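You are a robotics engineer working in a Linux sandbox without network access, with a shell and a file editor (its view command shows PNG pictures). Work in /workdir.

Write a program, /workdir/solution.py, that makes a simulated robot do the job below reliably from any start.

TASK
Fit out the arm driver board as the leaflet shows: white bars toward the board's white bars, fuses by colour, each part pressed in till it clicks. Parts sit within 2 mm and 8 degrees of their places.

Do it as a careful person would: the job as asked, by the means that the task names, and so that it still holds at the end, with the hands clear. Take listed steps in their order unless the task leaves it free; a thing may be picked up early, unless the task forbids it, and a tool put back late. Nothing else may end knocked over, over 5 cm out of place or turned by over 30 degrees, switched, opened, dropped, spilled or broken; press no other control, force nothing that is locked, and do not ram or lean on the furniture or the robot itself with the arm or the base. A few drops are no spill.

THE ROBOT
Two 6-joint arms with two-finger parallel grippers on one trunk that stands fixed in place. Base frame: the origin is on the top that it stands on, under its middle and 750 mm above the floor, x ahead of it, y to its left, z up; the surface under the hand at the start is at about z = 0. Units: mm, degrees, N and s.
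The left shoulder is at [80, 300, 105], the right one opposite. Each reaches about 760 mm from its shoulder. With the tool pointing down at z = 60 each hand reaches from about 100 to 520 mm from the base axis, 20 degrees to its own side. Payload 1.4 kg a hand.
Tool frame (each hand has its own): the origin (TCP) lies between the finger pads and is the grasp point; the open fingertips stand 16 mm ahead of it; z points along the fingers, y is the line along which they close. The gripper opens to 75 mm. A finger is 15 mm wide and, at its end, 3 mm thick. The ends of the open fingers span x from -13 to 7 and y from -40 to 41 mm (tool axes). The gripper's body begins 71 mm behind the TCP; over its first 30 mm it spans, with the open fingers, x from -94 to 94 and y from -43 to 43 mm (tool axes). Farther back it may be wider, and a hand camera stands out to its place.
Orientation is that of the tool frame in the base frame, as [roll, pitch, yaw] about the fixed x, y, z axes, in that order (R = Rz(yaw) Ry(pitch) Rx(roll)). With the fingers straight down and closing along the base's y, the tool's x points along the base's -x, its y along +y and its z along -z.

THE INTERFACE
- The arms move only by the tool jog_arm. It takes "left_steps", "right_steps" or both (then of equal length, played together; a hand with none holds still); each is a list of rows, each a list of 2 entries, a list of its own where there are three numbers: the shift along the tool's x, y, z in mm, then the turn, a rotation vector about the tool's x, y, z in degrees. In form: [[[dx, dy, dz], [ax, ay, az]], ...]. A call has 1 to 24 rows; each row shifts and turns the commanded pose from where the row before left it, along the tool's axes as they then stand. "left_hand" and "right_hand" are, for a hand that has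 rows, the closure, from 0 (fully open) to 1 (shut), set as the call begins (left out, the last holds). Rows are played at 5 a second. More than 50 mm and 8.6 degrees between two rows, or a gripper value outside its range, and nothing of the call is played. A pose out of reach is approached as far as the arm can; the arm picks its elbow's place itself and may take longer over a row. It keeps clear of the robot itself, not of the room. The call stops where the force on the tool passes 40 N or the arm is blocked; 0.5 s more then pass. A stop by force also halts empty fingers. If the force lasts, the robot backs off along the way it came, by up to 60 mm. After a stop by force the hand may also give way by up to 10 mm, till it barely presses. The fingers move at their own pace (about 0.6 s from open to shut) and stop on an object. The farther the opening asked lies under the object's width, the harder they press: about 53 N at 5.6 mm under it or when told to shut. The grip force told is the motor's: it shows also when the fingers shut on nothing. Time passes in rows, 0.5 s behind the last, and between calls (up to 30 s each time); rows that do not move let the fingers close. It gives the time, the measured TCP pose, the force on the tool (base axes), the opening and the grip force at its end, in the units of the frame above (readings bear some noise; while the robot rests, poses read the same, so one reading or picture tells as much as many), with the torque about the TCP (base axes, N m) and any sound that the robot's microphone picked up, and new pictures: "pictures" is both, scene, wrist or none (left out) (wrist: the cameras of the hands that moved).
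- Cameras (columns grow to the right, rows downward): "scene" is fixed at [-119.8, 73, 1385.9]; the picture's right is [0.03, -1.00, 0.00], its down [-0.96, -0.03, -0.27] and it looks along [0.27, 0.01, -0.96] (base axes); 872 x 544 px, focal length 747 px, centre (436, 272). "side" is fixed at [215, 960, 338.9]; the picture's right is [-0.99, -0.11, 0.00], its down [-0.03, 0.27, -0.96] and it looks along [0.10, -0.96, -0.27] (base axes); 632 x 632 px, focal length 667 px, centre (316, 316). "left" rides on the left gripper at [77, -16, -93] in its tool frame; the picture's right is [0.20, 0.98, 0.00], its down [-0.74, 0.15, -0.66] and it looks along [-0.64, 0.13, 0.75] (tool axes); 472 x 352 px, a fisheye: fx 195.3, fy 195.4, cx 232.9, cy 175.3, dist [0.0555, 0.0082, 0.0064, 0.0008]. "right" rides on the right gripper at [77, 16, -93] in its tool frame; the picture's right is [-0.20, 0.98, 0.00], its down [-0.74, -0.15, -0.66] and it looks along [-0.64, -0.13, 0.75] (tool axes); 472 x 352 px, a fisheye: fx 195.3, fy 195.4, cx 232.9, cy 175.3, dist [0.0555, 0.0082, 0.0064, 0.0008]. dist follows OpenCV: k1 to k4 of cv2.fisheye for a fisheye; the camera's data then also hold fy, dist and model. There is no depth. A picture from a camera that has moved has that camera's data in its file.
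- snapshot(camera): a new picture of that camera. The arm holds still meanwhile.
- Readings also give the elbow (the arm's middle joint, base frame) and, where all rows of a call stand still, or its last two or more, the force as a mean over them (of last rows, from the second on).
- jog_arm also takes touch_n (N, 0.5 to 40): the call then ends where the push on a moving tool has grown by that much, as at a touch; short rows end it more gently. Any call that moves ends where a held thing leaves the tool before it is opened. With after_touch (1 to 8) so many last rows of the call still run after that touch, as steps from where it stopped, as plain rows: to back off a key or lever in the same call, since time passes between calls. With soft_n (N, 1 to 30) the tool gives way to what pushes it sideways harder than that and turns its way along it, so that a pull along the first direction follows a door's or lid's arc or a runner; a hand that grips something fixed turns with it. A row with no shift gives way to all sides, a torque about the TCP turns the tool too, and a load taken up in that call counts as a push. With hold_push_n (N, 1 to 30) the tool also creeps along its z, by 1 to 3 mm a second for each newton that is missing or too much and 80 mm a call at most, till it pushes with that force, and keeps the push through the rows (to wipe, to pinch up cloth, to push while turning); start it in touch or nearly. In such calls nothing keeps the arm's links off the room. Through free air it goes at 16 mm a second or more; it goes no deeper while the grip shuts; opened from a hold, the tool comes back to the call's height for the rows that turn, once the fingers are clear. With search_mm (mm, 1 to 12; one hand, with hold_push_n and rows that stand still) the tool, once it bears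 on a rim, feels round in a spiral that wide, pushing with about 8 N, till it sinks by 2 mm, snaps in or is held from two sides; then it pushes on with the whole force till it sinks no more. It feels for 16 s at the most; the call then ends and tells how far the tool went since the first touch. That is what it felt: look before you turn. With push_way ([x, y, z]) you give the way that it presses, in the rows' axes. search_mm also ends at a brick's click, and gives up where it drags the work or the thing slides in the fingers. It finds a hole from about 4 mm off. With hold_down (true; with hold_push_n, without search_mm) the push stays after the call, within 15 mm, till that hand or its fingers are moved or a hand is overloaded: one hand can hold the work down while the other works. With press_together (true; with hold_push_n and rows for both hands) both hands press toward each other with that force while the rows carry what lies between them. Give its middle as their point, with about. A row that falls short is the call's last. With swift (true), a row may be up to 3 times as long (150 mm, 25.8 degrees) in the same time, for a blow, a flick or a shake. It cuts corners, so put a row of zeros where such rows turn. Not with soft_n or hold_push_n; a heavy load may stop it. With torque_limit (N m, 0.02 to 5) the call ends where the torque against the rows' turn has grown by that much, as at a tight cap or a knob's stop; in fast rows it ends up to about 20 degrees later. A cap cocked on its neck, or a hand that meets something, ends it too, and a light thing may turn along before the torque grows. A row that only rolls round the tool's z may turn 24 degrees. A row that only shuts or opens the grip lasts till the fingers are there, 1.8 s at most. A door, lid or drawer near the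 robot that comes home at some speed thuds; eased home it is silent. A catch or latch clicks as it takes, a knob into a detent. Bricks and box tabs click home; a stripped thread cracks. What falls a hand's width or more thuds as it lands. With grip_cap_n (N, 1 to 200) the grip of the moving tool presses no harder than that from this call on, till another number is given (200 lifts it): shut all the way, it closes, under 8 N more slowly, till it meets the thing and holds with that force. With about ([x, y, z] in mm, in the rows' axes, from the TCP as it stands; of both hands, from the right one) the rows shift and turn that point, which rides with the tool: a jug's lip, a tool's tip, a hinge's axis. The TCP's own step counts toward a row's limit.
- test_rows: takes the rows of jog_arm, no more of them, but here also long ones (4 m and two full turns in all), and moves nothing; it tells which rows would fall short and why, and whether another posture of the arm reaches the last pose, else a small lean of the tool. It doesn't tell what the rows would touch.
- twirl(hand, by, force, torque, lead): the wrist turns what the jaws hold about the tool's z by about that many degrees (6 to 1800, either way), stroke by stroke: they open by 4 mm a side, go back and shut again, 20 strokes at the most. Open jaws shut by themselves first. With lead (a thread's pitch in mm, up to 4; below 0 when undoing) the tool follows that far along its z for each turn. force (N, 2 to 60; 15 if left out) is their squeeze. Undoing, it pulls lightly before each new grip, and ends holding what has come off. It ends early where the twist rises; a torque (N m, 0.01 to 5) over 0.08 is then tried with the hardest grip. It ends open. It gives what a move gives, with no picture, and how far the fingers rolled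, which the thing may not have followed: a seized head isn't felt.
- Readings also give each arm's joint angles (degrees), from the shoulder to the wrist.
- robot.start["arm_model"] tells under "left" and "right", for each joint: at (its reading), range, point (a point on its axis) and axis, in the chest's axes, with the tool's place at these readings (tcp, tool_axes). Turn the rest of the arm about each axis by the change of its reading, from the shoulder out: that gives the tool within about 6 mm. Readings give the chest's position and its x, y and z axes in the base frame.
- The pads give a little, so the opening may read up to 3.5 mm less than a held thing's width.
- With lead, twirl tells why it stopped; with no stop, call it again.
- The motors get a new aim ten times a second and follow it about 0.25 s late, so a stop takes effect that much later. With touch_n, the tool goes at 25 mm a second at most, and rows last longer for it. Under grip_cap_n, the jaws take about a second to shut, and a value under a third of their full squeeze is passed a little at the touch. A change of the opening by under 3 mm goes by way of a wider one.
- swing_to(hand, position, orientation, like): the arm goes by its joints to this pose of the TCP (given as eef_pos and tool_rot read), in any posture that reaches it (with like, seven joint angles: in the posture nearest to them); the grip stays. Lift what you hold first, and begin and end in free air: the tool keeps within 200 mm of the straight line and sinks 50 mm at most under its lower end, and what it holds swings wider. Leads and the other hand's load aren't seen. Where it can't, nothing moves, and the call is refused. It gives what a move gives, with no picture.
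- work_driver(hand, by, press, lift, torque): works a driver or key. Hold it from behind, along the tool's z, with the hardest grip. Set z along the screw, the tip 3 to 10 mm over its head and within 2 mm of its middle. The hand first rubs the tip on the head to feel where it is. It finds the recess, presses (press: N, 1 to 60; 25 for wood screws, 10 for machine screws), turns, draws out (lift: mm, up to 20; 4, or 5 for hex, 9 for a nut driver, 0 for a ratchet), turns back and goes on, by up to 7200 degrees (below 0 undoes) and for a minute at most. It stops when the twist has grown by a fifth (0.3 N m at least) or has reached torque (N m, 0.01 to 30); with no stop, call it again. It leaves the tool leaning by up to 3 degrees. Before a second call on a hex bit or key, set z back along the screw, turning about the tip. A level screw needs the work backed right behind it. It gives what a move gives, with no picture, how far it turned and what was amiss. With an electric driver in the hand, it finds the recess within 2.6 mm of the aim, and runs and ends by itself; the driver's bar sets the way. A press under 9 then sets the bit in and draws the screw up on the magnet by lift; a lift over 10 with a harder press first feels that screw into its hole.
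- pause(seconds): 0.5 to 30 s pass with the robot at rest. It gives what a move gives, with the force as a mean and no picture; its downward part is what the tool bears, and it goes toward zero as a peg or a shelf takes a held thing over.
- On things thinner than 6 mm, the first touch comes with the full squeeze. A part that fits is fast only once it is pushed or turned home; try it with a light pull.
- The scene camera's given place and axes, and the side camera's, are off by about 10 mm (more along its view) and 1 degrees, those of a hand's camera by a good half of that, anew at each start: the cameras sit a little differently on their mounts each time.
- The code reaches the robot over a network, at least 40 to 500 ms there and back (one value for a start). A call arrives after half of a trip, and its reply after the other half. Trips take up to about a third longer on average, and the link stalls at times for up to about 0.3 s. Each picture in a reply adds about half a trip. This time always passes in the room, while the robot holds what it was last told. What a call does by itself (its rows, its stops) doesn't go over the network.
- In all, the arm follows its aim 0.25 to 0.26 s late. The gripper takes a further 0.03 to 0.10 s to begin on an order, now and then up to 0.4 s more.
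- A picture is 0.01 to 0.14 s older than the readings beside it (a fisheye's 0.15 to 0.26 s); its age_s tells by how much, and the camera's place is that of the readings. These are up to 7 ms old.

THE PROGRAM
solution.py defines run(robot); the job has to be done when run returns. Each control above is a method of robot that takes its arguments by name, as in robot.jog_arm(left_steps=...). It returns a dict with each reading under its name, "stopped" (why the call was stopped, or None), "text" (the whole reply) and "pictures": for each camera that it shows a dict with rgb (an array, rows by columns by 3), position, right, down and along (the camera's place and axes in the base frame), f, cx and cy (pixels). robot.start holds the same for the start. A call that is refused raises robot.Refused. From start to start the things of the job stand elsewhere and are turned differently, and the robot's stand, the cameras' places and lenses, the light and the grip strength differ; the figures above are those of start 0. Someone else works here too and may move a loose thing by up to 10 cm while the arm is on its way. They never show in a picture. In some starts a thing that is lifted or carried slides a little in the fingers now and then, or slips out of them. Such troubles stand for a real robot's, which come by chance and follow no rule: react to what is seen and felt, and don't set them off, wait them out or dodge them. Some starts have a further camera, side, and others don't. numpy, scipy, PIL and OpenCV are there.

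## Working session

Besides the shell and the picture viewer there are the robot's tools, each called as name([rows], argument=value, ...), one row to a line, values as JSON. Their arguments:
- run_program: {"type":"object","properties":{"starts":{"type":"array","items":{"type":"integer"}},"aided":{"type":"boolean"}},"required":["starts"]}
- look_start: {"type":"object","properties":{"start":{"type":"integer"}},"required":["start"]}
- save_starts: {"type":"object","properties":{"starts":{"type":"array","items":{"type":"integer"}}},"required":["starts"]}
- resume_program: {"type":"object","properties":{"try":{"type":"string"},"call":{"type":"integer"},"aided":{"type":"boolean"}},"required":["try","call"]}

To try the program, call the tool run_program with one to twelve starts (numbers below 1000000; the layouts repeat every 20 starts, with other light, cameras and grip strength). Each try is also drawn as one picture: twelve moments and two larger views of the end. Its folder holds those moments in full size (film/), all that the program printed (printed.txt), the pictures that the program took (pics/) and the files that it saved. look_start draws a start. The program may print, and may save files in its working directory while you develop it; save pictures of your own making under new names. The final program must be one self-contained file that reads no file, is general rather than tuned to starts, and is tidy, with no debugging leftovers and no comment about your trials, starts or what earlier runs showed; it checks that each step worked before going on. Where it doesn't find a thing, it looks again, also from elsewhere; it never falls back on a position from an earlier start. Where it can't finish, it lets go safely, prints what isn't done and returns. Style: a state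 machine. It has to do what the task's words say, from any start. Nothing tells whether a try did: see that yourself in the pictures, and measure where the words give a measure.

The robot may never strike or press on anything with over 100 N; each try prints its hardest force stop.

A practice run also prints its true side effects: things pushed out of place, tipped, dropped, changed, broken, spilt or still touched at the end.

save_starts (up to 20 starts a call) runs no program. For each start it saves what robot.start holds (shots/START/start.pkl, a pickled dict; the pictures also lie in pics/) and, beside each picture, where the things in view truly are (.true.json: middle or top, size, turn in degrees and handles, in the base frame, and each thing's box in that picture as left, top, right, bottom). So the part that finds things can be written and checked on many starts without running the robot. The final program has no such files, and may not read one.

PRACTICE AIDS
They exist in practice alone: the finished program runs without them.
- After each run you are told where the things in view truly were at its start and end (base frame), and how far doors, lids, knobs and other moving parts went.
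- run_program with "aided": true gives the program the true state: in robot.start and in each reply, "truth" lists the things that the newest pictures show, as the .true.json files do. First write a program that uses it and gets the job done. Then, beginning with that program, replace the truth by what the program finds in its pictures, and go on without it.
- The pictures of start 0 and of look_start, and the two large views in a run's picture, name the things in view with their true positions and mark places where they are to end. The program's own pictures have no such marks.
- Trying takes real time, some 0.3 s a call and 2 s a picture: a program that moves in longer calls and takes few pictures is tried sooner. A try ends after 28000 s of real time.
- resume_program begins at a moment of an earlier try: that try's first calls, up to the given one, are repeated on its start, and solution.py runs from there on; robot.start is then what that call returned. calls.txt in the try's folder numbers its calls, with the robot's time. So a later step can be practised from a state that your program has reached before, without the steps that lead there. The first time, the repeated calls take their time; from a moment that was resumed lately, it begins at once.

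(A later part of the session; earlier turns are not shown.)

View /workdir/runs/031_start79/film.png

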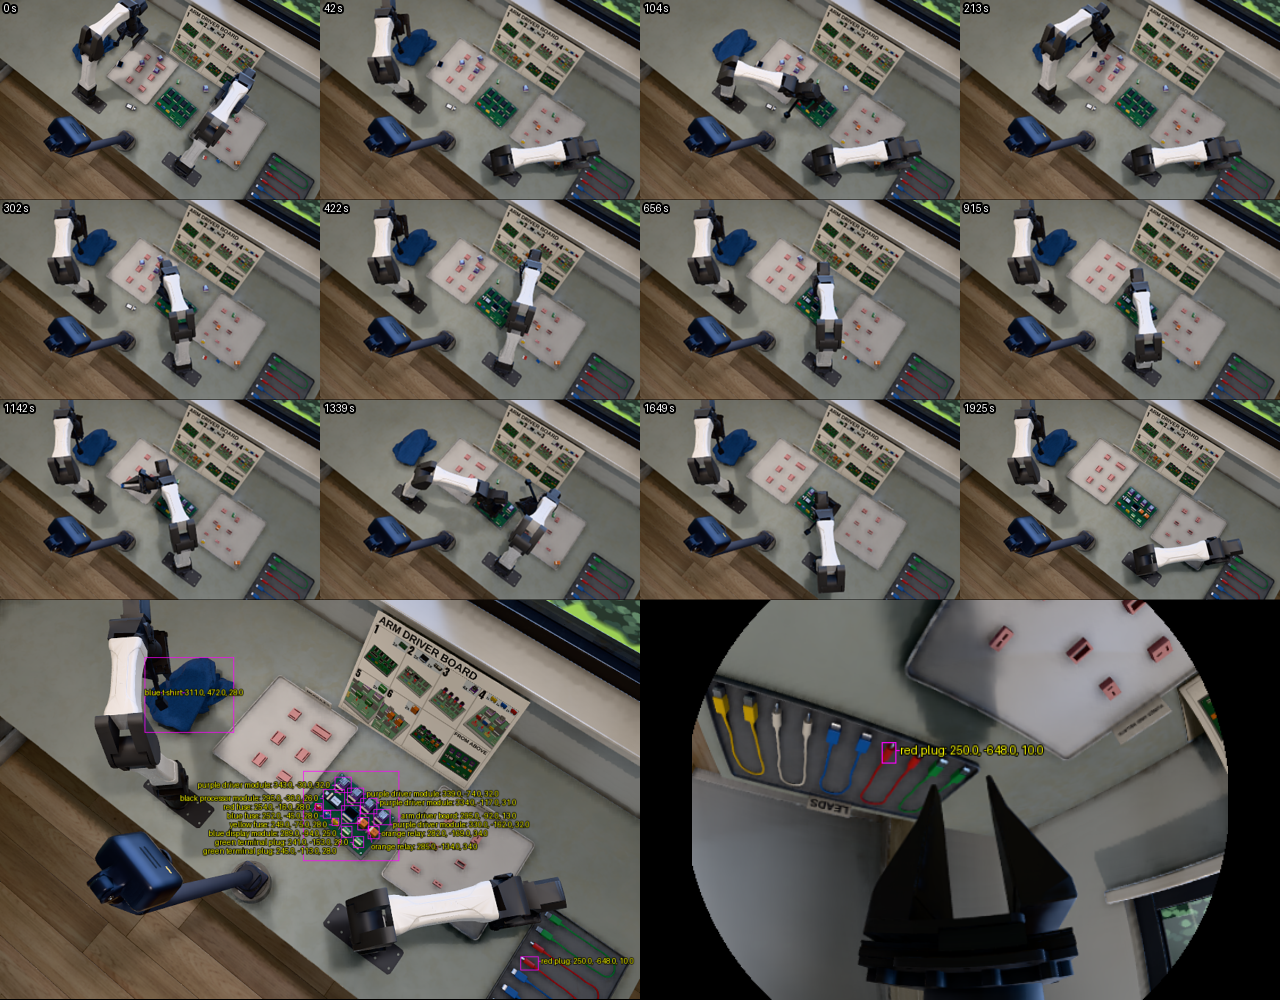

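```bash
cd /workdir; cat src/d_arm.py | sed -n 1,420p
```

```text
# --------------------------------------------------------------- calibration

@dataclass
class Sight:
    """A landmark's pose in a hand camera, with the weight of each direction."""
    side: str
    q: np.ndarray
    way: np.ndarray
    name: str
    place: int
    seen: np.ndarray
    whiten: np.ndarray


class Calibration:
    """Where the hand cameras truly are, learnt from the sight of things that lie flat on the table.

    An arm's errors are its foot's pose, joint offsets, the camera's mount, play and sag under load.
    """

    SIGMA = np.r_[spread((12, 12, 8), (1.2, 1.2, 2)), DEG * np.array([1, 1.5, 2, 3, 2, 3]), spread(6, 0.6),
                  np.full(6, 0.06 * DEG), DEG * np.array([0.01, 0.06, 0.06, 0.3, 0.3, 0.01])]
    WOBBLE, ROAM, SURPRISE = spread(0.55, 0.18), np.array([300, 300, 1.0]), 55

    def __init__(self, mounts):
        self.mounts = mounts
        self.errors = {side: np.zeros(30) for side in SIDES}
        self.places, self.sights = np.zeros((0, 3)), []

    @staticmethod
    def joint_errors(errors, way, load):
        play = DEG * np.array([0.12, 0.03, 0, 0.11, 0.14, 0.24]) + errors[..., 18:24]
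        sag = DEG * np.array([0, 0.05, 0.05, 0.2, 0, 0]) + errors[..., 24:30]
        lean = DEG * np.array([0, 0, 0, 0.14, 0.14, 0])
        return errors[..., 6:12] - play * way + sag * load + lean * np.tanh(load / 0.1)

    @staticmethod
    def foot(side, errors):
        return pose(p=ARM_FOOT[side]) @ exp6(errors[..., :6]) @ inv(pose(p=ARM_FOOT[side]))

    def camera(self, side, q, way=0.0, errors=None):
        """True pose of a camera at joint readings q, reached by moving each joint the given way."""
        errors = self.errors[side] if errors is None else errors
        flange = forward(side, q + self.joint_errors(errors, way, gravity_load(q)))
        return self.foot(side, errors) @ flange @ self.mounts[side] @ exp6(errors[..., 12:18])

    def readings(self, side, camera, way=0.0):
        """The inverse of camera(), with the margin to the end of the joints' range."""
        errors = self.errors[side]
        flange = inv(self.foot(side, errors)) @ camera @ inv(self.mounts[side] @ exp6(errors[12:18]))
        true, margin = inverse(side, flange)
        q = true - self.joint_errors(errors, way, gravity_load(true))
        return q, np.minimum(margin, inverse(side, forward(side, q))[1])

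    def place(self, name):
        """Where a landmark was last seen."""
        sights = [sight for sight in self.sights if sight.name == name]
        return flat_pose(*self.places[sights[-1].place]) if sights else None

    def add(self, view, name, match):
        """Notes that a view shows a landmark as matched."""
        covariance = 4 * np.linalg.inv(match.information + np.diag(spread(50, 20) ** -2)) + np.diag(self.WOBBLE ** 2)
        places = [sight.place for sight in self.sights if sight.name == name]
        if not places:
            places, self.places = [len(self.places)], np.vstack([self.places, (*match.T[:2, 3], yaw_of(match.T))])
        self.sights.append(Sight(view.side, view.q, view.way, name, places[-1], inv(view.T) @ match.T,
                                 np.linalg.cholesky(np.linalg.inv(covariance)).T))

    def forget(self, names):
        self.sights = [sight for sight in self.sights if sight.name not in names]

    def linearise(self):
        """Misfits of all sights and their slopes by all unknowns, both in standard deviations."""
        rest, slopes = np.zeros((len(self.sights), 6)), np.zeros((len(self.sights), 6, 60 + self.places.size))
        nudges = np.vstack([np.zeros(33), np.diag(np.r_[self.SIGMA, self.ROAM]) * 1e-3])[:, None]
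        for k, side in enumerate(SIDES):
            rows = [i for i, sight in enumerate(self.sights) if sight.side == side]
            if rows:
                _, q, way, _, place, seen, whiten = map(np.array, zip(*(vars(self.sights[i]).values() for i in rows)))
                cameras = self.camera(side, q, way, self.errors[side] + nudges[..., :30])
                places = flat_pose(*np.moveaxis(self.places[place] + nudges[..., 30:], -1, 0))
                misfits = np.einsum("nij,knj->nik", whiten, log6(inv(places) @ cameras @ seen))
                for i, index, misfit in zip(rows, place, misfits):
                    columns = np.r_[30 * k + np.arange(30), 60 + 3 * index + np.arange(3)]
                    rest[i], slopes[i][:, columns] = misfit[:, 0], (misfit[:, 1:] - misfit[:, :1]) * 1e3
        return rest, slopes

    def adjust(self):
        """Least squares.  Returns the misfits that are left, their slopes, and the covariance of the unknowns."""
        for _ in range(6):
            rest, slopes = self.linearise()
            flat = slopes.reshape(rest.size, -1)
            covariance = np.linalg.inv(flat.T @ flat + np.eye(flat.shape[1]))
            prior = np.r_[self.errors["left"] / self.SIGMA, self.errors["right"] / self.SIGMA, np.zeros(self.places.size)]
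            move = -covariance @ (flat.T @ rest.ravel() + prior)
            for k, side in enumerate(SIDES):
                self.errors[side] = self.errors[side] + move[30 * k:30 * k + 30] * self.SIGMA
            self.places = self.places + move[60:].reshape(-1, 3) * self.ROAM
            if abs(slopes @ move).max() < 1:
                break
        return rest + slopes @ move, slopes, covariance

    def solve(self):
        """Adjusts errors and places to the sights.

        Where it explains much, a landmark is taken to have been moved between two sights, or a sight to be wrong.
        """
        while self.sights:
            rest, slopes, covariance = self.adjust()
            wrong = [r @ np.linalg.solve(1.001 * np.eye(6) - J @ covariance @ J.T, r) for r, J in zip(rest, slopes)]
            moved = np.zeros(len(self.sights))
            for index in range(len(self.places)):
                own, pull, cross = np.s_[60 + 3 * index:63 + 3 * index], np.zeros(3), np.zeros((3, len(covariance)))
                for i in [i for i, sight in enumerate(self.sights) if sight.place == index][:0:-1]:
                    pull, cross = pull + slopes[i][:, own].T @ rest[i], cross + slopes[i][:, own].T @ slopes[i]
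                    moved[i] = pull @ np.linalg.solve(cross[:, own] + np.eye(3) - cross @ covariance @ cross.T, pull)
            if max(moved.max(), max(wrong)) < self.SURPRISE:
                return
            if moved.max() > 0.85 * max(wrong):
                index = self.sights[moved.argmax()].place
                self.places = np.vstack([self.places, self.places[index]])
                for sight in self.sights[moved.argmax():]:
                    if sight.place == index:
                        sight.place = len(self.places) - 1
            else:
                del self.sights[np.argmax(wrong)]


class Lag:
    """How far each joint comes to rest short of its command, by load and direction; a Kalman filter."""

    NOISE = DEG * np.array([0.11, 0.16, 0.25, 0.2, 0.12, 0.14])

    def __init__(self):
        self.state = DEG * np.array([(0, 0, 0.35, 0, 0, 0), (0, 0, 0.1, 0.13, 0, 0), (-0.45, 0, 0.3, 0.12, 0, 0),
                                     (0.2, 0, 0.35, 0.4, 0, 0), (0, 0, 0.5, 0.6, 0, 0), (0, 0, 0.65, 0, 0, 0)])
        self.covariance = np.tile(np.diag((DEG * np.array([0.3, 0.08, 0.2, 0.06, 0.1, 0.1])) ** 2), (6, 1, 1))

    @staticmethod
    def features(q, way):
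        load = gravity_load(q)
        return np.stack([np.ones_like(load), load, way, way * abs(load), way > 0, way < 0], -1)

    def expect(self, q, way):
        return (self.features(q, way) * self.state).sum(-1)

    def idle(self, q):
        """The lag at which a joint is farthest from slipping either way."""
        return (self.expect(q, np.ones(6)) + self.expect(q, -np.ones(6))) / 2

    def learn(self, q, way, lag, slid, travel):
        """Takes in the lag of the joints that were sliding at the end of a free move."""
        keep = np.exp(-travel / (25 * DEG))
        fade = np.diag([1, 1, 1, 1, keep, keep])
        self.state = self.state @ fade
        self.covariance = fade @ self.covariance @ fade + (np.eye(6) - fade ** 2) * (0.12 * DEG) ** 2
        features = self.features(q, way)
        for j in np.flatnonzero(slid):
            spreads = self.covariance[j] @ features[j]
            gain = spreads / (features[j] @ spreads + self.NOISE[j] ** 2)
            self.state[j] += gain * np.clip(lag[j] - features[j] @ self.state[j], -DEG, DEG)
            self.covariance[j] -= np.outer(gain, spreads)


# -------------------------------------------------------------------- motion

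class Stopped(Exception):
    """A move ended early, on a force or a block."""


def ramp(start, end, degrees):
    """Joint angles that lead from start to end in steps of about so many degrees, twelve at the most."""
    return np.linspace(start, end, 2 + min(int(abs(end - start).max() / (degrees * DEG)), 11))[1:]


def read_pose(reply, side):
    R = Rotation.from_euler("xyz", reply[side + "_tool_rot"], degrees=True).as_matrix()
    return pose(R, reply[side + "_eef_pos"])


def given_mount(reply, side):
    picture = reply["pictures"][side]
    R = Rotation.from_matrix(np.array([picture["right"], picture["down"], picture["along"]]).T).as_matrix()
    return inv(read_pose(reply, side)) @ pose(R, picture["position"])


class Ear:
    """Tells whether a part has clicked home and not popped out again."""

    def __init__(self):
        self.clicked = False

    def listen(self, reply):
        heard = str(reply.get("heard", ""))
        if "snap" in heard or "pop" in heard:
            self.clicked = heard.rfind("snap") > heard.rfind("pop")


class Arm:
    """One arm with its hand.  All poses in and out are true ones, by the calibration."""

    OPEN = 75.0
    STIFFNESS = np.array([80, 80, 80, 10, 10, 10])  # of the joints, in N m for each radian

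    def __init__(self, robot, side, calibration, ear):
        self.robot, self.side, self.calibration, self.ear = robot, side, calibration, ear
        self.mount, self.measured = calibration.mounts[side], False
        self.lag, self.way, self.push = Lag(), np.zeros(6), np.zeros(6)
        self.note(robot.start)
        self.command, self.load, self.adrift = self.q, np.zeros((0, 3)), True
        self.note_lens()

    def note_lens(self):
        """Marks which pixels show the table, well clear of the open fingers and of the picture's edge."""
        view = self.view()
        self.lens = view.hide(*view.fingers, 8)
        self.lens.valid = cv2.erode(self.lens.valid, np.ones((25, 25)), borderType=cv2.BORDER_CONSTANT, borderValue=0)

    def note(self, reply):
        self.reply, self.gap = reply, reply[self.side + "_finger_gap"]
        self.q = inverse(self.side, read_pose(reply, self.side))[0]
        self.ear.listen(reply)

    @property
    def T(self):
        return self.tool(self.q, self.way)

    def tool(self, q, way=0.0):
        return self.calibration.camera(self.side, q, way) @ inv(self.mount)

    def joints(self, T, way=0.0):
        return self.calibration.readings(self.side, T @ self.mount, way)

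    def resync(self):
        """Gives the arm an absolute command, as the last one is unknown at the start and after a stop.

        Where the robot finds no way to do that, the arm stays adrift till the next time.
        """
        command = self.q + self.lag.idle(self.q)
        T = forward(self.side, command)
        try:
            self.note(self.robot.swing_to(hand=self.side, position=T[:3, 3].tolist(),
                                          orientation=Rotation.from_matrix(T[:3, :3]).as_euler("xyz", True).tolist()))
        except self.robot.Refused:
            return
        self.command, self.push, self.adrift = command, np.zeros(6), bool(self.reply["stopped"])

    def send(self, commands, gap=None, pictures="none", **options):
        """Plays commanded joint angles as rows of jog_arm."""
        waypoints = [self.command]
        for command in np.clip(commands, JOINT_RANGE[:, 0] + 0.4 * DEG, JOINT_RANGE[:, 1] - 0.4 * DEG):
            waypoints += list(self.arc(waypoints[-1], command, 48, 8.3))
        poses = forward(self.side, np.array(waypoints))
        rows = [[step[:3].tolist(), (step[3:] / DEG).tolist()] for step in log6(inv(poses[:-1]) @ poses[1:])]
        if gap is not None:
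            options[self.side + "_hand"] = float(np.clip(1 - gap / self.OPEN, 0, 1))
        for first in range(0, len(rows), 24):
            self.note(self.robot.jog_arm(**{self.side + "_steps": rows[first:first + 24]}, **options,
                                         pictures=pictures if first + 24 >= len(rows) else "none"))
            if self.reply["stopped"] or "out of reach" in self.reply["text"]:
                self.command, self.push, self.adrift = self.q, np.zeros(6), True
                raise Stopped(self.reply["stopped"] or "out of reach")
        self.command = waypoints[-1]

    def follow(self, path, free=True, still=1, lead=0.0, **options):
        """Moves through joint readings, leading each joint by its lag.  Returns a View if one is asked for."""
        start, turned, pushes = self.q, self.q.copy(), []
        for q in path:
            moving = abs(q - turned) > np.where(np.sign(q - turned) == self.push, 0, 0.06 * DEG)
            self.push = np.where(moving, np.sign(q - turned), self.push)
            turned = np.where(moving, q, turned)
            pushes.append(self.push)
        commands = list(path + lead + self.lag.expect(np.array(path), np.array(pushes)))
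        self.send(commands + commands[-1:] * still, **options)
        trail = np.vstack([start, path[:-1]]) if len(path) > 1 else start[None]
        slid = ((self.q - trail) * self.push).max(0) > 0.25 * DEG
        self.way = np.where(slid, self.push, np.clip(self.way + (self.q - start) / (0.15 * DEG), -1, 1))
        if free and not self.adrift:
            self.lag.learn(self.q, self.push, self.command - self.q, slid, abs(self.q - start).max())
        return self.view() if "pictures" in options else None

    def arc(self, start, end, mm=42, degrees=7):
        """Joint angles on the straight way from start to end, no more than a row apart."""
        count = 1
        while True:
            path = np.linspace(start, end, count + 1)
            poses = forward(self.side, path)
            distance, angle = gap_between(poses[:-1], poses[1:])
            excess = max(distance.max() / mm, angle.max() / (degrees * DEG))
            if excess <= 1:
                return path[1:]
            count = int(count * excess) + 1

    def slide(self, T, step=15.0, **options):
        """Moves the tool along a straight line."""
        start = self.T
        distance, angle = gap_between(start, T)
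        count = int(max(distance / step, angle / (6 * DEG))) + 1
        poses = blend(start, T, np.arange(1, count + 1) / count)
        way = np.sign(self.joints(T)[0] - self.joints(start)[0])
        return self.follow(self.joints(poses, way)[0], **options)

    def miss(self, T, point):
        """The turns of shoulder and wrist that would bring a point of the tool to its place and yaw at T."""
        now, joints = self.T, np.eye(6)[[1, 3, 4, 5]]

        def offset(other):
            step = apply(other, [point])[..., 0, :] - apply(now, [point])[0]
            return np.concatenate([step, log6(other @ inv(now))[..., 5:]], -1)

        return np.linalg.solve(offset(self.tool(self.q + 1e-3 * joints, self.way)).T * 1e3, offset(T)) @ joints

    def trim(self, T, point, mm):
        """Sets the wrist so that the shoulder alone will bring the point to its place.

        The joints stick and slip by chance, so each backs off and comes again till it rests near enough.
        """
        for attempt in range(8):
            turns = self.miss(T, point)
            off = abs(turns) > (np.inf, np.inf, np.inf, mm / 240, mm / 170, 0.8 * DEG) * np.array(1 + 0.15 * attempt)
            dprint("      trim", (turns * (0, 0, 0, 240, 170, 57))[3:]) #DEV
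            if not off.any():
                break
            goal, way = self.q + turns, np.where(turns < 0, -1, 1) * off
            back = np.minimum(goal * way - 0.6 * DEG, self.q * way) * way + self.lag.expect(goal, -way)
            commands = [back, back] + [goal + self.lag.expect(goal, way)] * 2
            self.send([np.where(off, command, self.command) for command in commands])
            self.way, self.push = np.where(off, way, self.way), np.where(off, way, self.push)
            self.lag.learn(self.q, way, self.command - self.q, off, 0)

    def give(self, q, point, force):
        """How far each joint gives way when a point of the tool presses with a force."""
        places = apply(self.tool(q + 1e-3 * np.vstack([np.zeros(6), np.eye(6)]), self.way), [point])[:, 0]
        return (places[1:] - places[0]) @ force / self.STIFFNESS

    def lower(self, angle, point=(0, 0, TIP), force=np.zeros(3), **options):
        """Turns the shoulder alone, which takes the tool along a line that is known exactly, and then presses.

        The other joints idle meanwhile.  For the force they are led by their give, so that the point does not skid.
        """
        q, self.push = self.q + SHOULDER * angle, SHOULDER * (1 if np.any(force) else np.sign(angle))
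        rest = self.q + self.lag.idle(self.q)
        goal = q + np.where(self.push, self.lag.expect(q, self.push), self.lag.idle(q))
        commands = [*ramp(self.command, rest, 1.5), *ramp(rest, goal, 1), goal]
        if np.any(force):
            loaded = goal + self.give(q, point, force)
            commands += [*ramp(goal, loaded, 0.7), *[loaded] * (1 + int(np.linalg.norm(force) / 6))]
        self.send(commands, **options)
        self.way = np.where(self.push, self.push, self.way)
        return self.view() if "pictures" in options else None

    def press_on(self, point, force):
        """Adds to the force with which the tool presses."""
        loaded = self.command + self.give(self.q, point, force)
        self.send([*ramp(self.command, loaded, 0.7), *[loaded] * 5])

    def ease_grip(self, squeezes):
        """Holds with less and less force till there is a click, and then firmly again."""
        try:
            for newtons in squeezes:
                if not self.ear.clicked:
                    self.stay(4, grip_cap_n=newtons)
        finally:
            self.stay(1, grip_cap_n=200)

    def lever(self, T):
        """How far the fingertips at T are from the shoulder's axis."""
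        x, y, z = (apply(T, [(0, 0, TIP)])[..., 0, :] - ARM_FOOT[self.side]).T
        return np.hypot(np.hypot(x, y) - 20, z - 105)

    def over(self, T, rise):
        """The joint readings from which the shoulder alone has some mm left to bring the tool to T."""
        return self.joints(T)[0] - np.multiply.outer(rise / self.lever(T), SHOULDER)

    def halt_over(self, T, rise, **options):
        return self.slide(self.tool(self.over(T, rise)), 12, **options)

    def settle(self, T, point, mm, newtons=0.0):
        """From a halt over T, brings a point of the tool to within some mm of its place, and there presses down."""
        self.trim(T, point, mm)
        for _ in range(3):
            self.lower(self.miss(T, point)[1], point, np.array([0, 0, -newtons]))
            if abs(self.miss(T, point)[1]) * self.lever(T) < 1.2 or newtons:
                break

    def stay(self, rows=1, **options):
        self.send([self.command] * rows, **options)
        return self.view() if "pictures" in options else None

    def view(self):
        """The picture of the last reply, with the gripper's body masked out."""
        view = View(self.reply["pictures"][self.side], self.calibration.camera(self.side, self.q, self.way))
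        view.side, view.q, view.way, view.gap = self.side, self.q, self.way, self.gap
        view.fingers, view.sure = (Model(finger_solids(self.gap)), self.T), self.measured
        return view.hide(palm_model(self.gap), self.T, 3)

    def find_fingers(self, views):
        """Measures the camera's mount from the open fingers, which alone stay sharp in the mean of many views."""
        mean = View(dict(self.reply["pictures"][self.side], rgb=255 * np.mean([v.image for v in views], 0)), self.mount)
        fingers = Model(finger_solids(views[0].gap))
        mean.valid[int(mean.pixels(np.array([(6.0, y, -40.0) for y in (-55, 55)]))[:, 1].min()):] = 0
        patch = Patch(mean, fingers.points, 40, 2)
        light = patch.image.sum(-1)
        dark = np.clip(0.55 - light / np.percentile(light[patch.valid > 0.9], 60), -0.3, 0.3) * patch.valid

        def overlap(T):
            near, label = patch.near.copy(), patch.label.copy()
            patch.cast(fingers, T, near, label, 1)
            return dark.ravel()[patch.cell[label > 0]].sum()

        best = np.eye(4)
        for step in (8, 5, 3, 2, 1):
            best = max((best @ shift(*way) for way in itertools.product((-step, 0, step), repeat=3)), key=overlap)
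        self.mount = inv(fit([mean], fingers, best, spread(4, 0.1), ((2, 5), (1, 10))).T) @ self.mount
        self.measured = True
```

```bash
cd /workdir; sed -n 195,215p runs/031_start79/calls.txt | tr '\n' ';'; ls runs/031_start79/pics | grep png | sed -n 5,130p | tr '\n' ' '; cat tmp/sheet2.py
```

```text
195 609.3 s jog_arm;196 614.0 s jog_arm;197 618.7 s jog_arm;198 620.3 s jog_arm;199 623.4 s jog_arm;200 626.6 s jog_arm;201 628.2 s jog_arm;202 629.7 s jog_arm;203 631.2 s jog_arm;204 635.9 s jog_arm;205 638.0 s jog_arm;206 639.5 s jog_arm;207 640.8 s jog_arm;208 641.8 s swing_to;209 647.0 s jog_arm;210 650.1 s jog_arm;211 655.6 s jog_arm;212 662.0 s jog_arm;213 667.5 s jog_arm;214 670.5 s jog_arm;215 682.5 s jog_arm;005_left.png 006_left.png 008_left.png 010_left.png 011_left.png 013_left.png 015_left.png 018_right.png 019_right.png 021_right.png 022_right.png 024_right.png 027_right.png 030_right.png 031_right.png 033_right.png 035_right.png 039_left.png 041_left.png 042_left.png 044_left.png 046_left.png 047_left.png 049_left.png 050_left.png 053_left.png 054_left.png 055_left.png 058_left.png 060_left.png 061_left.png 063_left.png 064_left.png 070_left.png 071_left.png 076_left.png 077_left.png 078_left.png 081_right.png 088_right.png 089_right.png 093_right.png 094_left.png 099_right.png 102_right.png 103_left.png 113_right.png 116_right.png 118_left.png 121_left.png 122_left.png 124_left.png 129_left.png 132_left.png 134_left.png 135_right.png 139_left.png 143_left.png 144_right.png 146_right.png 147_right.png 148_right.png 154_right.png 155_right.png 157_right.png 158_left.png 166_right.png 169_right.png 170_left.png 172_left.png 174_left.png 176_left.png 182_left.png 183_left.png 186_left.png 187_right.png 194_left.png 197_left.png 198_right.png 204_left.png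 207_left.png 208_right.png 211_left.png 212_left.png 213_left.png 220_left.png 221_left.png 224_left.png 225_right.png 234_left.png 237_left.png 238_right.png 243_left.png 246_left.png 249_right.png 250_right.png 253_left.png 254_left.png 255_left.png 262_left.png 264_left.png 268_left.png 269_left.png 270_left.png 272_right.png 280_right.png 281_right.png 282_right.png 284_right.png 292_right.png 294_right.png 297_right.png 298_left.png 302_right.png 305_right.png 306_left.png 311_right.png 312_right.png 313_right.png 322_right.png 323_right.png 324_right.png 325_right.png 332_right.png 335_right.png 340_right.png import sys,glob,cv2,numpy as np
run=sys.argv[1]; ims=[]
for n in sys.argv[2].split(','):
    f=[f for f in glob.glob('/workdir/runs/%s/pics/%03d_*.png'%(run,int(n)))][0]
    im=cv2.imread(f)[20:250,106:366]; im=cv2.resize((255*(im/255)**.75).astype(np.uint8),None,fx=1.5,fy=1.5,interpolation=cv2.INTER_CUBIC); cv2.putText(im,f.split('/')[-1][:-4],(2,14),0,.5,(0,255,255),1); ims.append(im)
k=4
while len(ims)%k: ims.append(0*ims[0])
cv2.imwrite('/workdir/tmp/s.png',np.vstack([np.hstack(ims[i:i+k]) for i in range(0,len(ims),k)]))
```

```bash
cd /workdir; python3 tmp/sheet2.py 031_start79 186,194,197,198,204,207,208,211,212,213,220,221,224,225,234,237,238,243,246,249
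```

```text
(no output)
```

View /workdir/tmp/s.png

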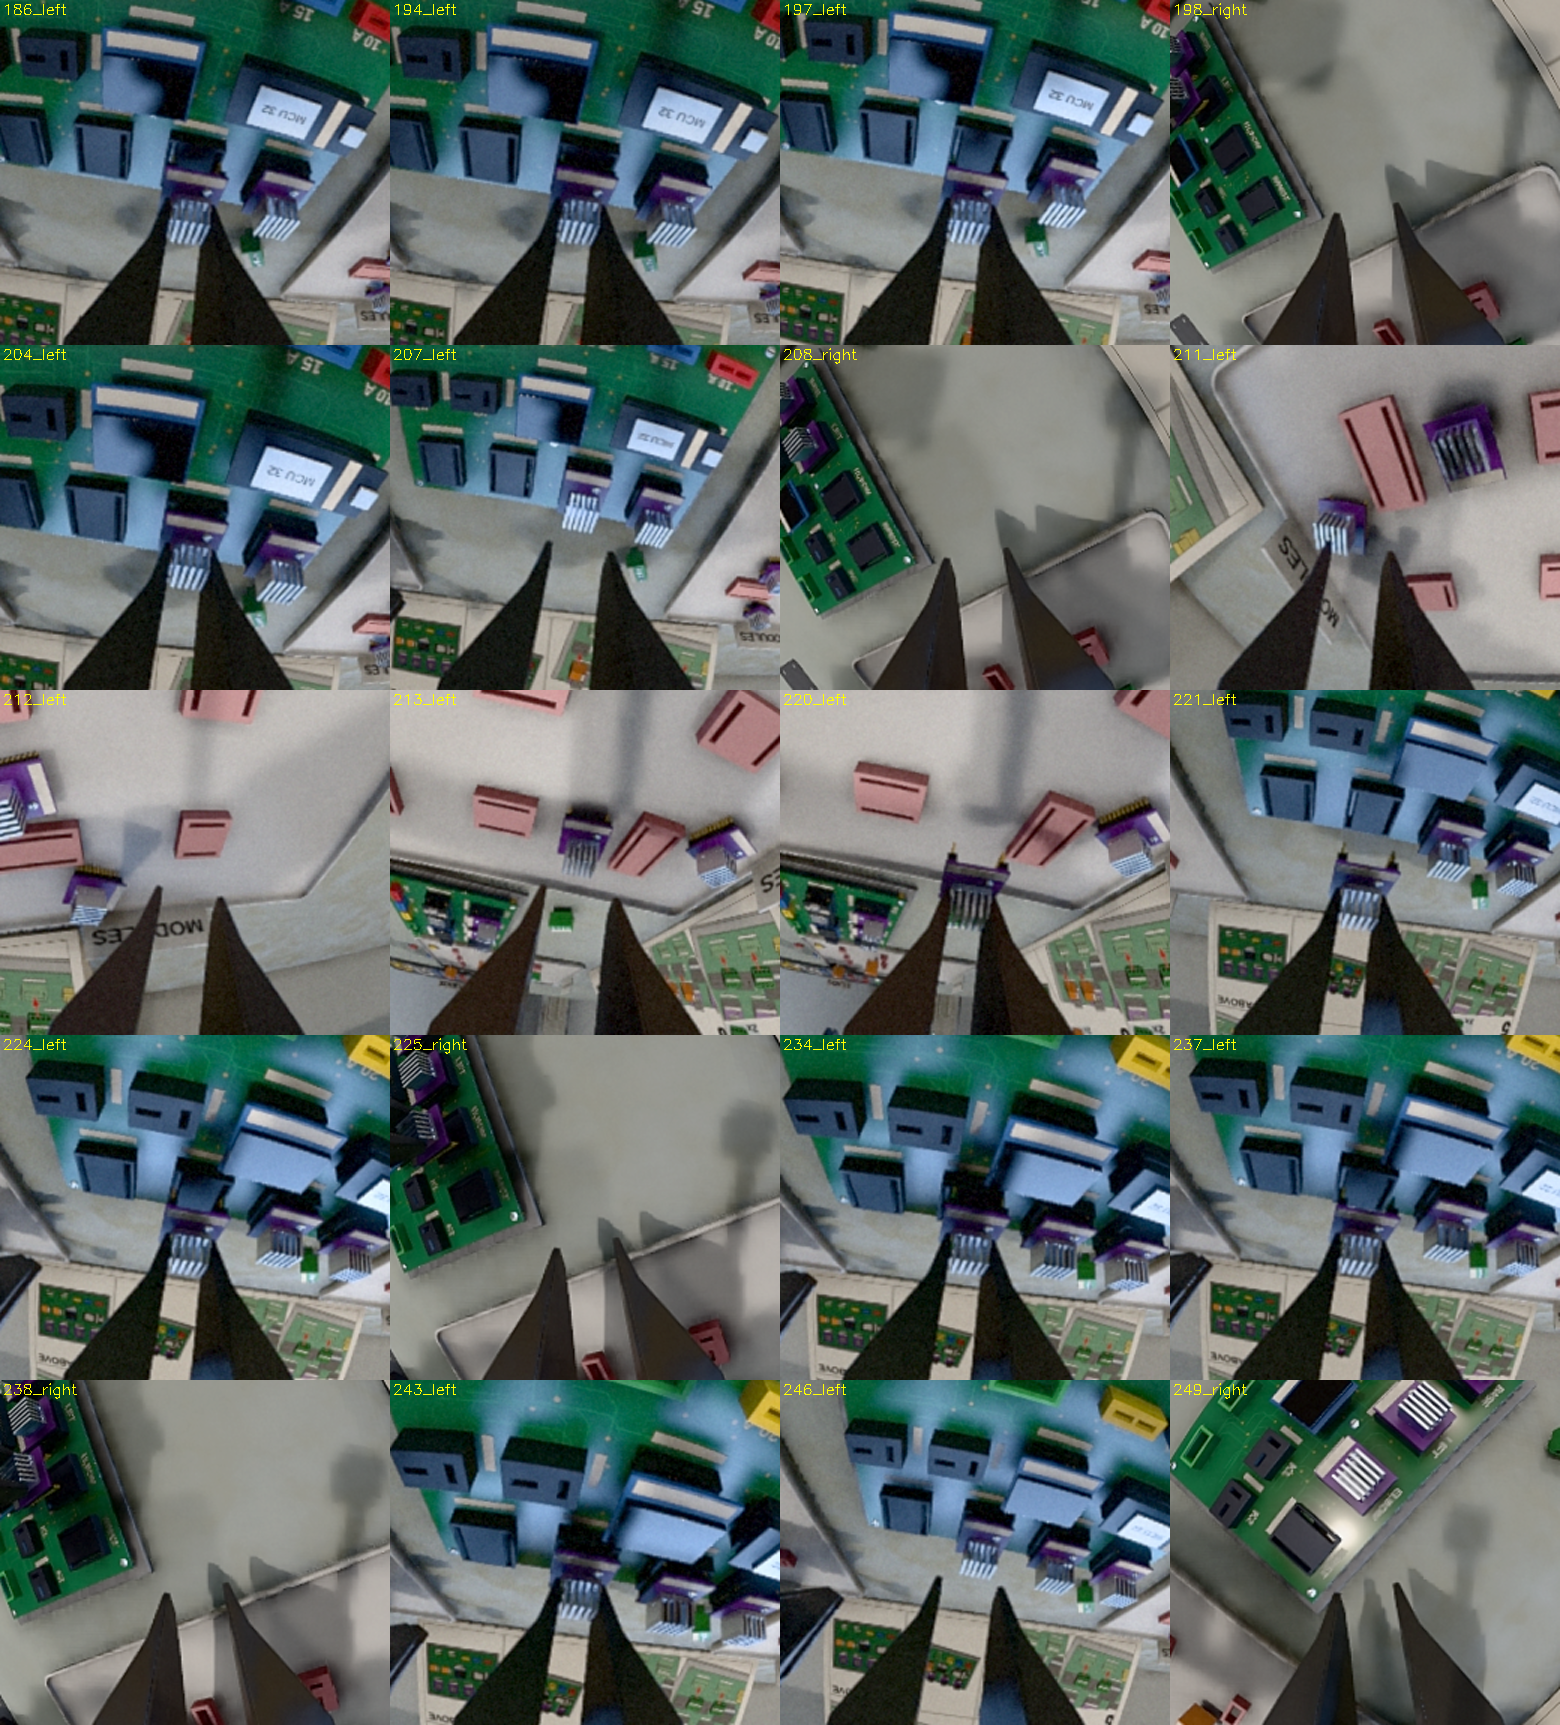

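```bash
cd /workdir; ls runs/031_start74/pics | grep png | awk -F_ '$1>=230' | sed 's/.png//; s/_left/L/; s/_right/R/' | tr '\n' ' '
```

```text
235R 236R 240R 241R 242R 245L 250L 251L 252R 253R 263R 266L 267R 268R 273R 277L 279R 280R 286R 292L 296L 297L 299L 301L 306L 309L 311R 312R 324R 326R 329R 330L 332R 333L 338R 340R 341L 344R 347R 348L 354R 356R 357L 361R 363R 364L 368R 371R 372L 375R 377R 378L 385R 387R 388L 398R 400R 401L 403R 404L 407R 411R 413R 416R 418L 424L 425L 426L 427L 428L 430L 431L 432L 435R 436R 438R 445R 447R 451R 452R 454R 456L 461L 462L 464R 465R 472R 474R 478R 479L 481R 482L 489R 492R 493L 496R 498R 499R 500R 511R 512R 514R 515R 516R 517R 519R 520R 521R 522R 537R 539R 543R 544R 545R 547L 552L 554L 556R 557R 568R 572R 575R 576L 580R 584R 585L 589R 592R 593L 596R 597R 599L 604L 605L 610L 611L 612L 613L 618L 619L 620R 621R 629R 632L 633R 634R 642R 646L 647R 648R 658R 662L 666L 667L 668L 669L 670L 675L 677L 680R 681R 691R 693R 695R 696L 703R 706R 707L 709R 710R 711R 719R 721R 724R 725L 727R 730R 731L 734R 735R 736R 741R 742R 744R 745L 748R 751R 752L 755R 756R 757R 764R 765R 769R 770R 771R 774L 779L 781L 783R 784R 795R 797R 800R 801L 804R 807R 808L 811R 812R 813R 820R 821R 824R 825L 829R 832R 833L 836R 837R 
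```

```bash
cd /workdir; python3 tmp/sheet2.py 031_start74 273,277,279,280,286,292,296,297,299,301,306,309,311,312,324,326,329,330,338,347
```

```text
(no output)
```

View /workdir/tmp/s.png

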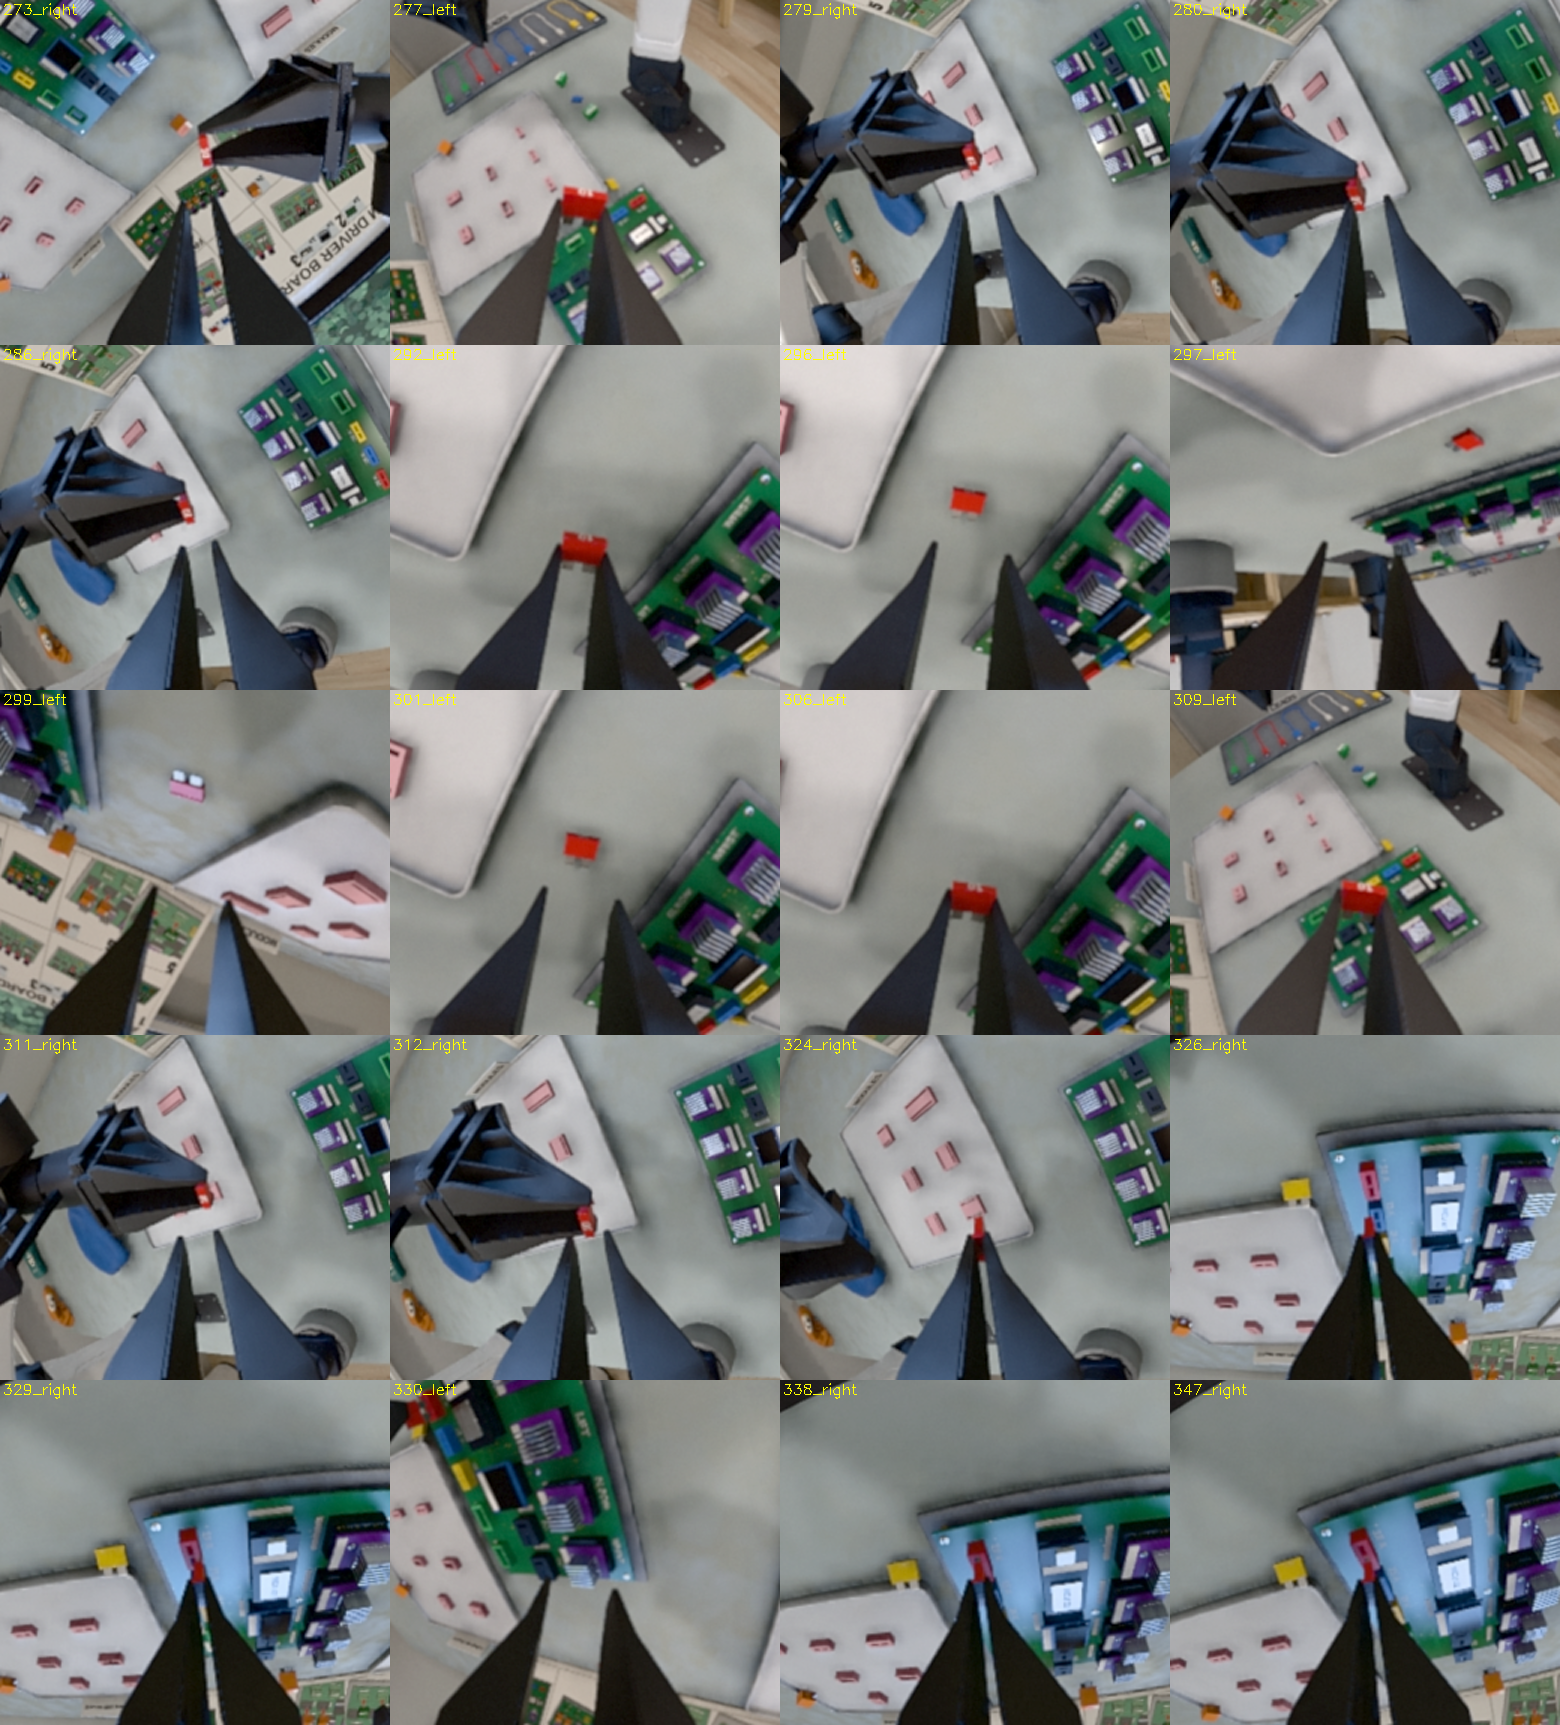

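```bash
cd /workdir; python3 tmp/sheet2.py 031_start74 385,398,403,411,413,416,418,424,425,428,543,547,552,554,556,557,568,572,575,580; cp tmp/s.png tmp/s74.png; ls runs/031_start72/pics | grep png | awk -F_ '$1>=90 && $1<330' | sed 's/.png//; s/_left/L/; s/_right/R/' | tr '\n' ' '
```

```text
092L 095L 096R 100L 101L 103L 104L 105L 108L 109L 110L 111L 114L 115L 118L 119L 125L 126L 128L 129R 133L 136L 137R 139L 141L 142L 147L 148L 151L 152R 155L 159L 160R 162L 163L 164L 170L 171L 173L 174R 176L 180L 181R 183L 185L 186L 192L 193L 194R 196L 199R 202L 203L 204R 205R 219R 222L 223R 224R 230R 233L 234R 235R 242R 245L 249L 250L 251L 254L 256R 262R 264R 267L 268L 274L 276L 281L 282L 283L 285R 291R 292R 294R 296L 299R 302R 303L 305R 306R 308R 310R 323R 324R 325R 327R 
```

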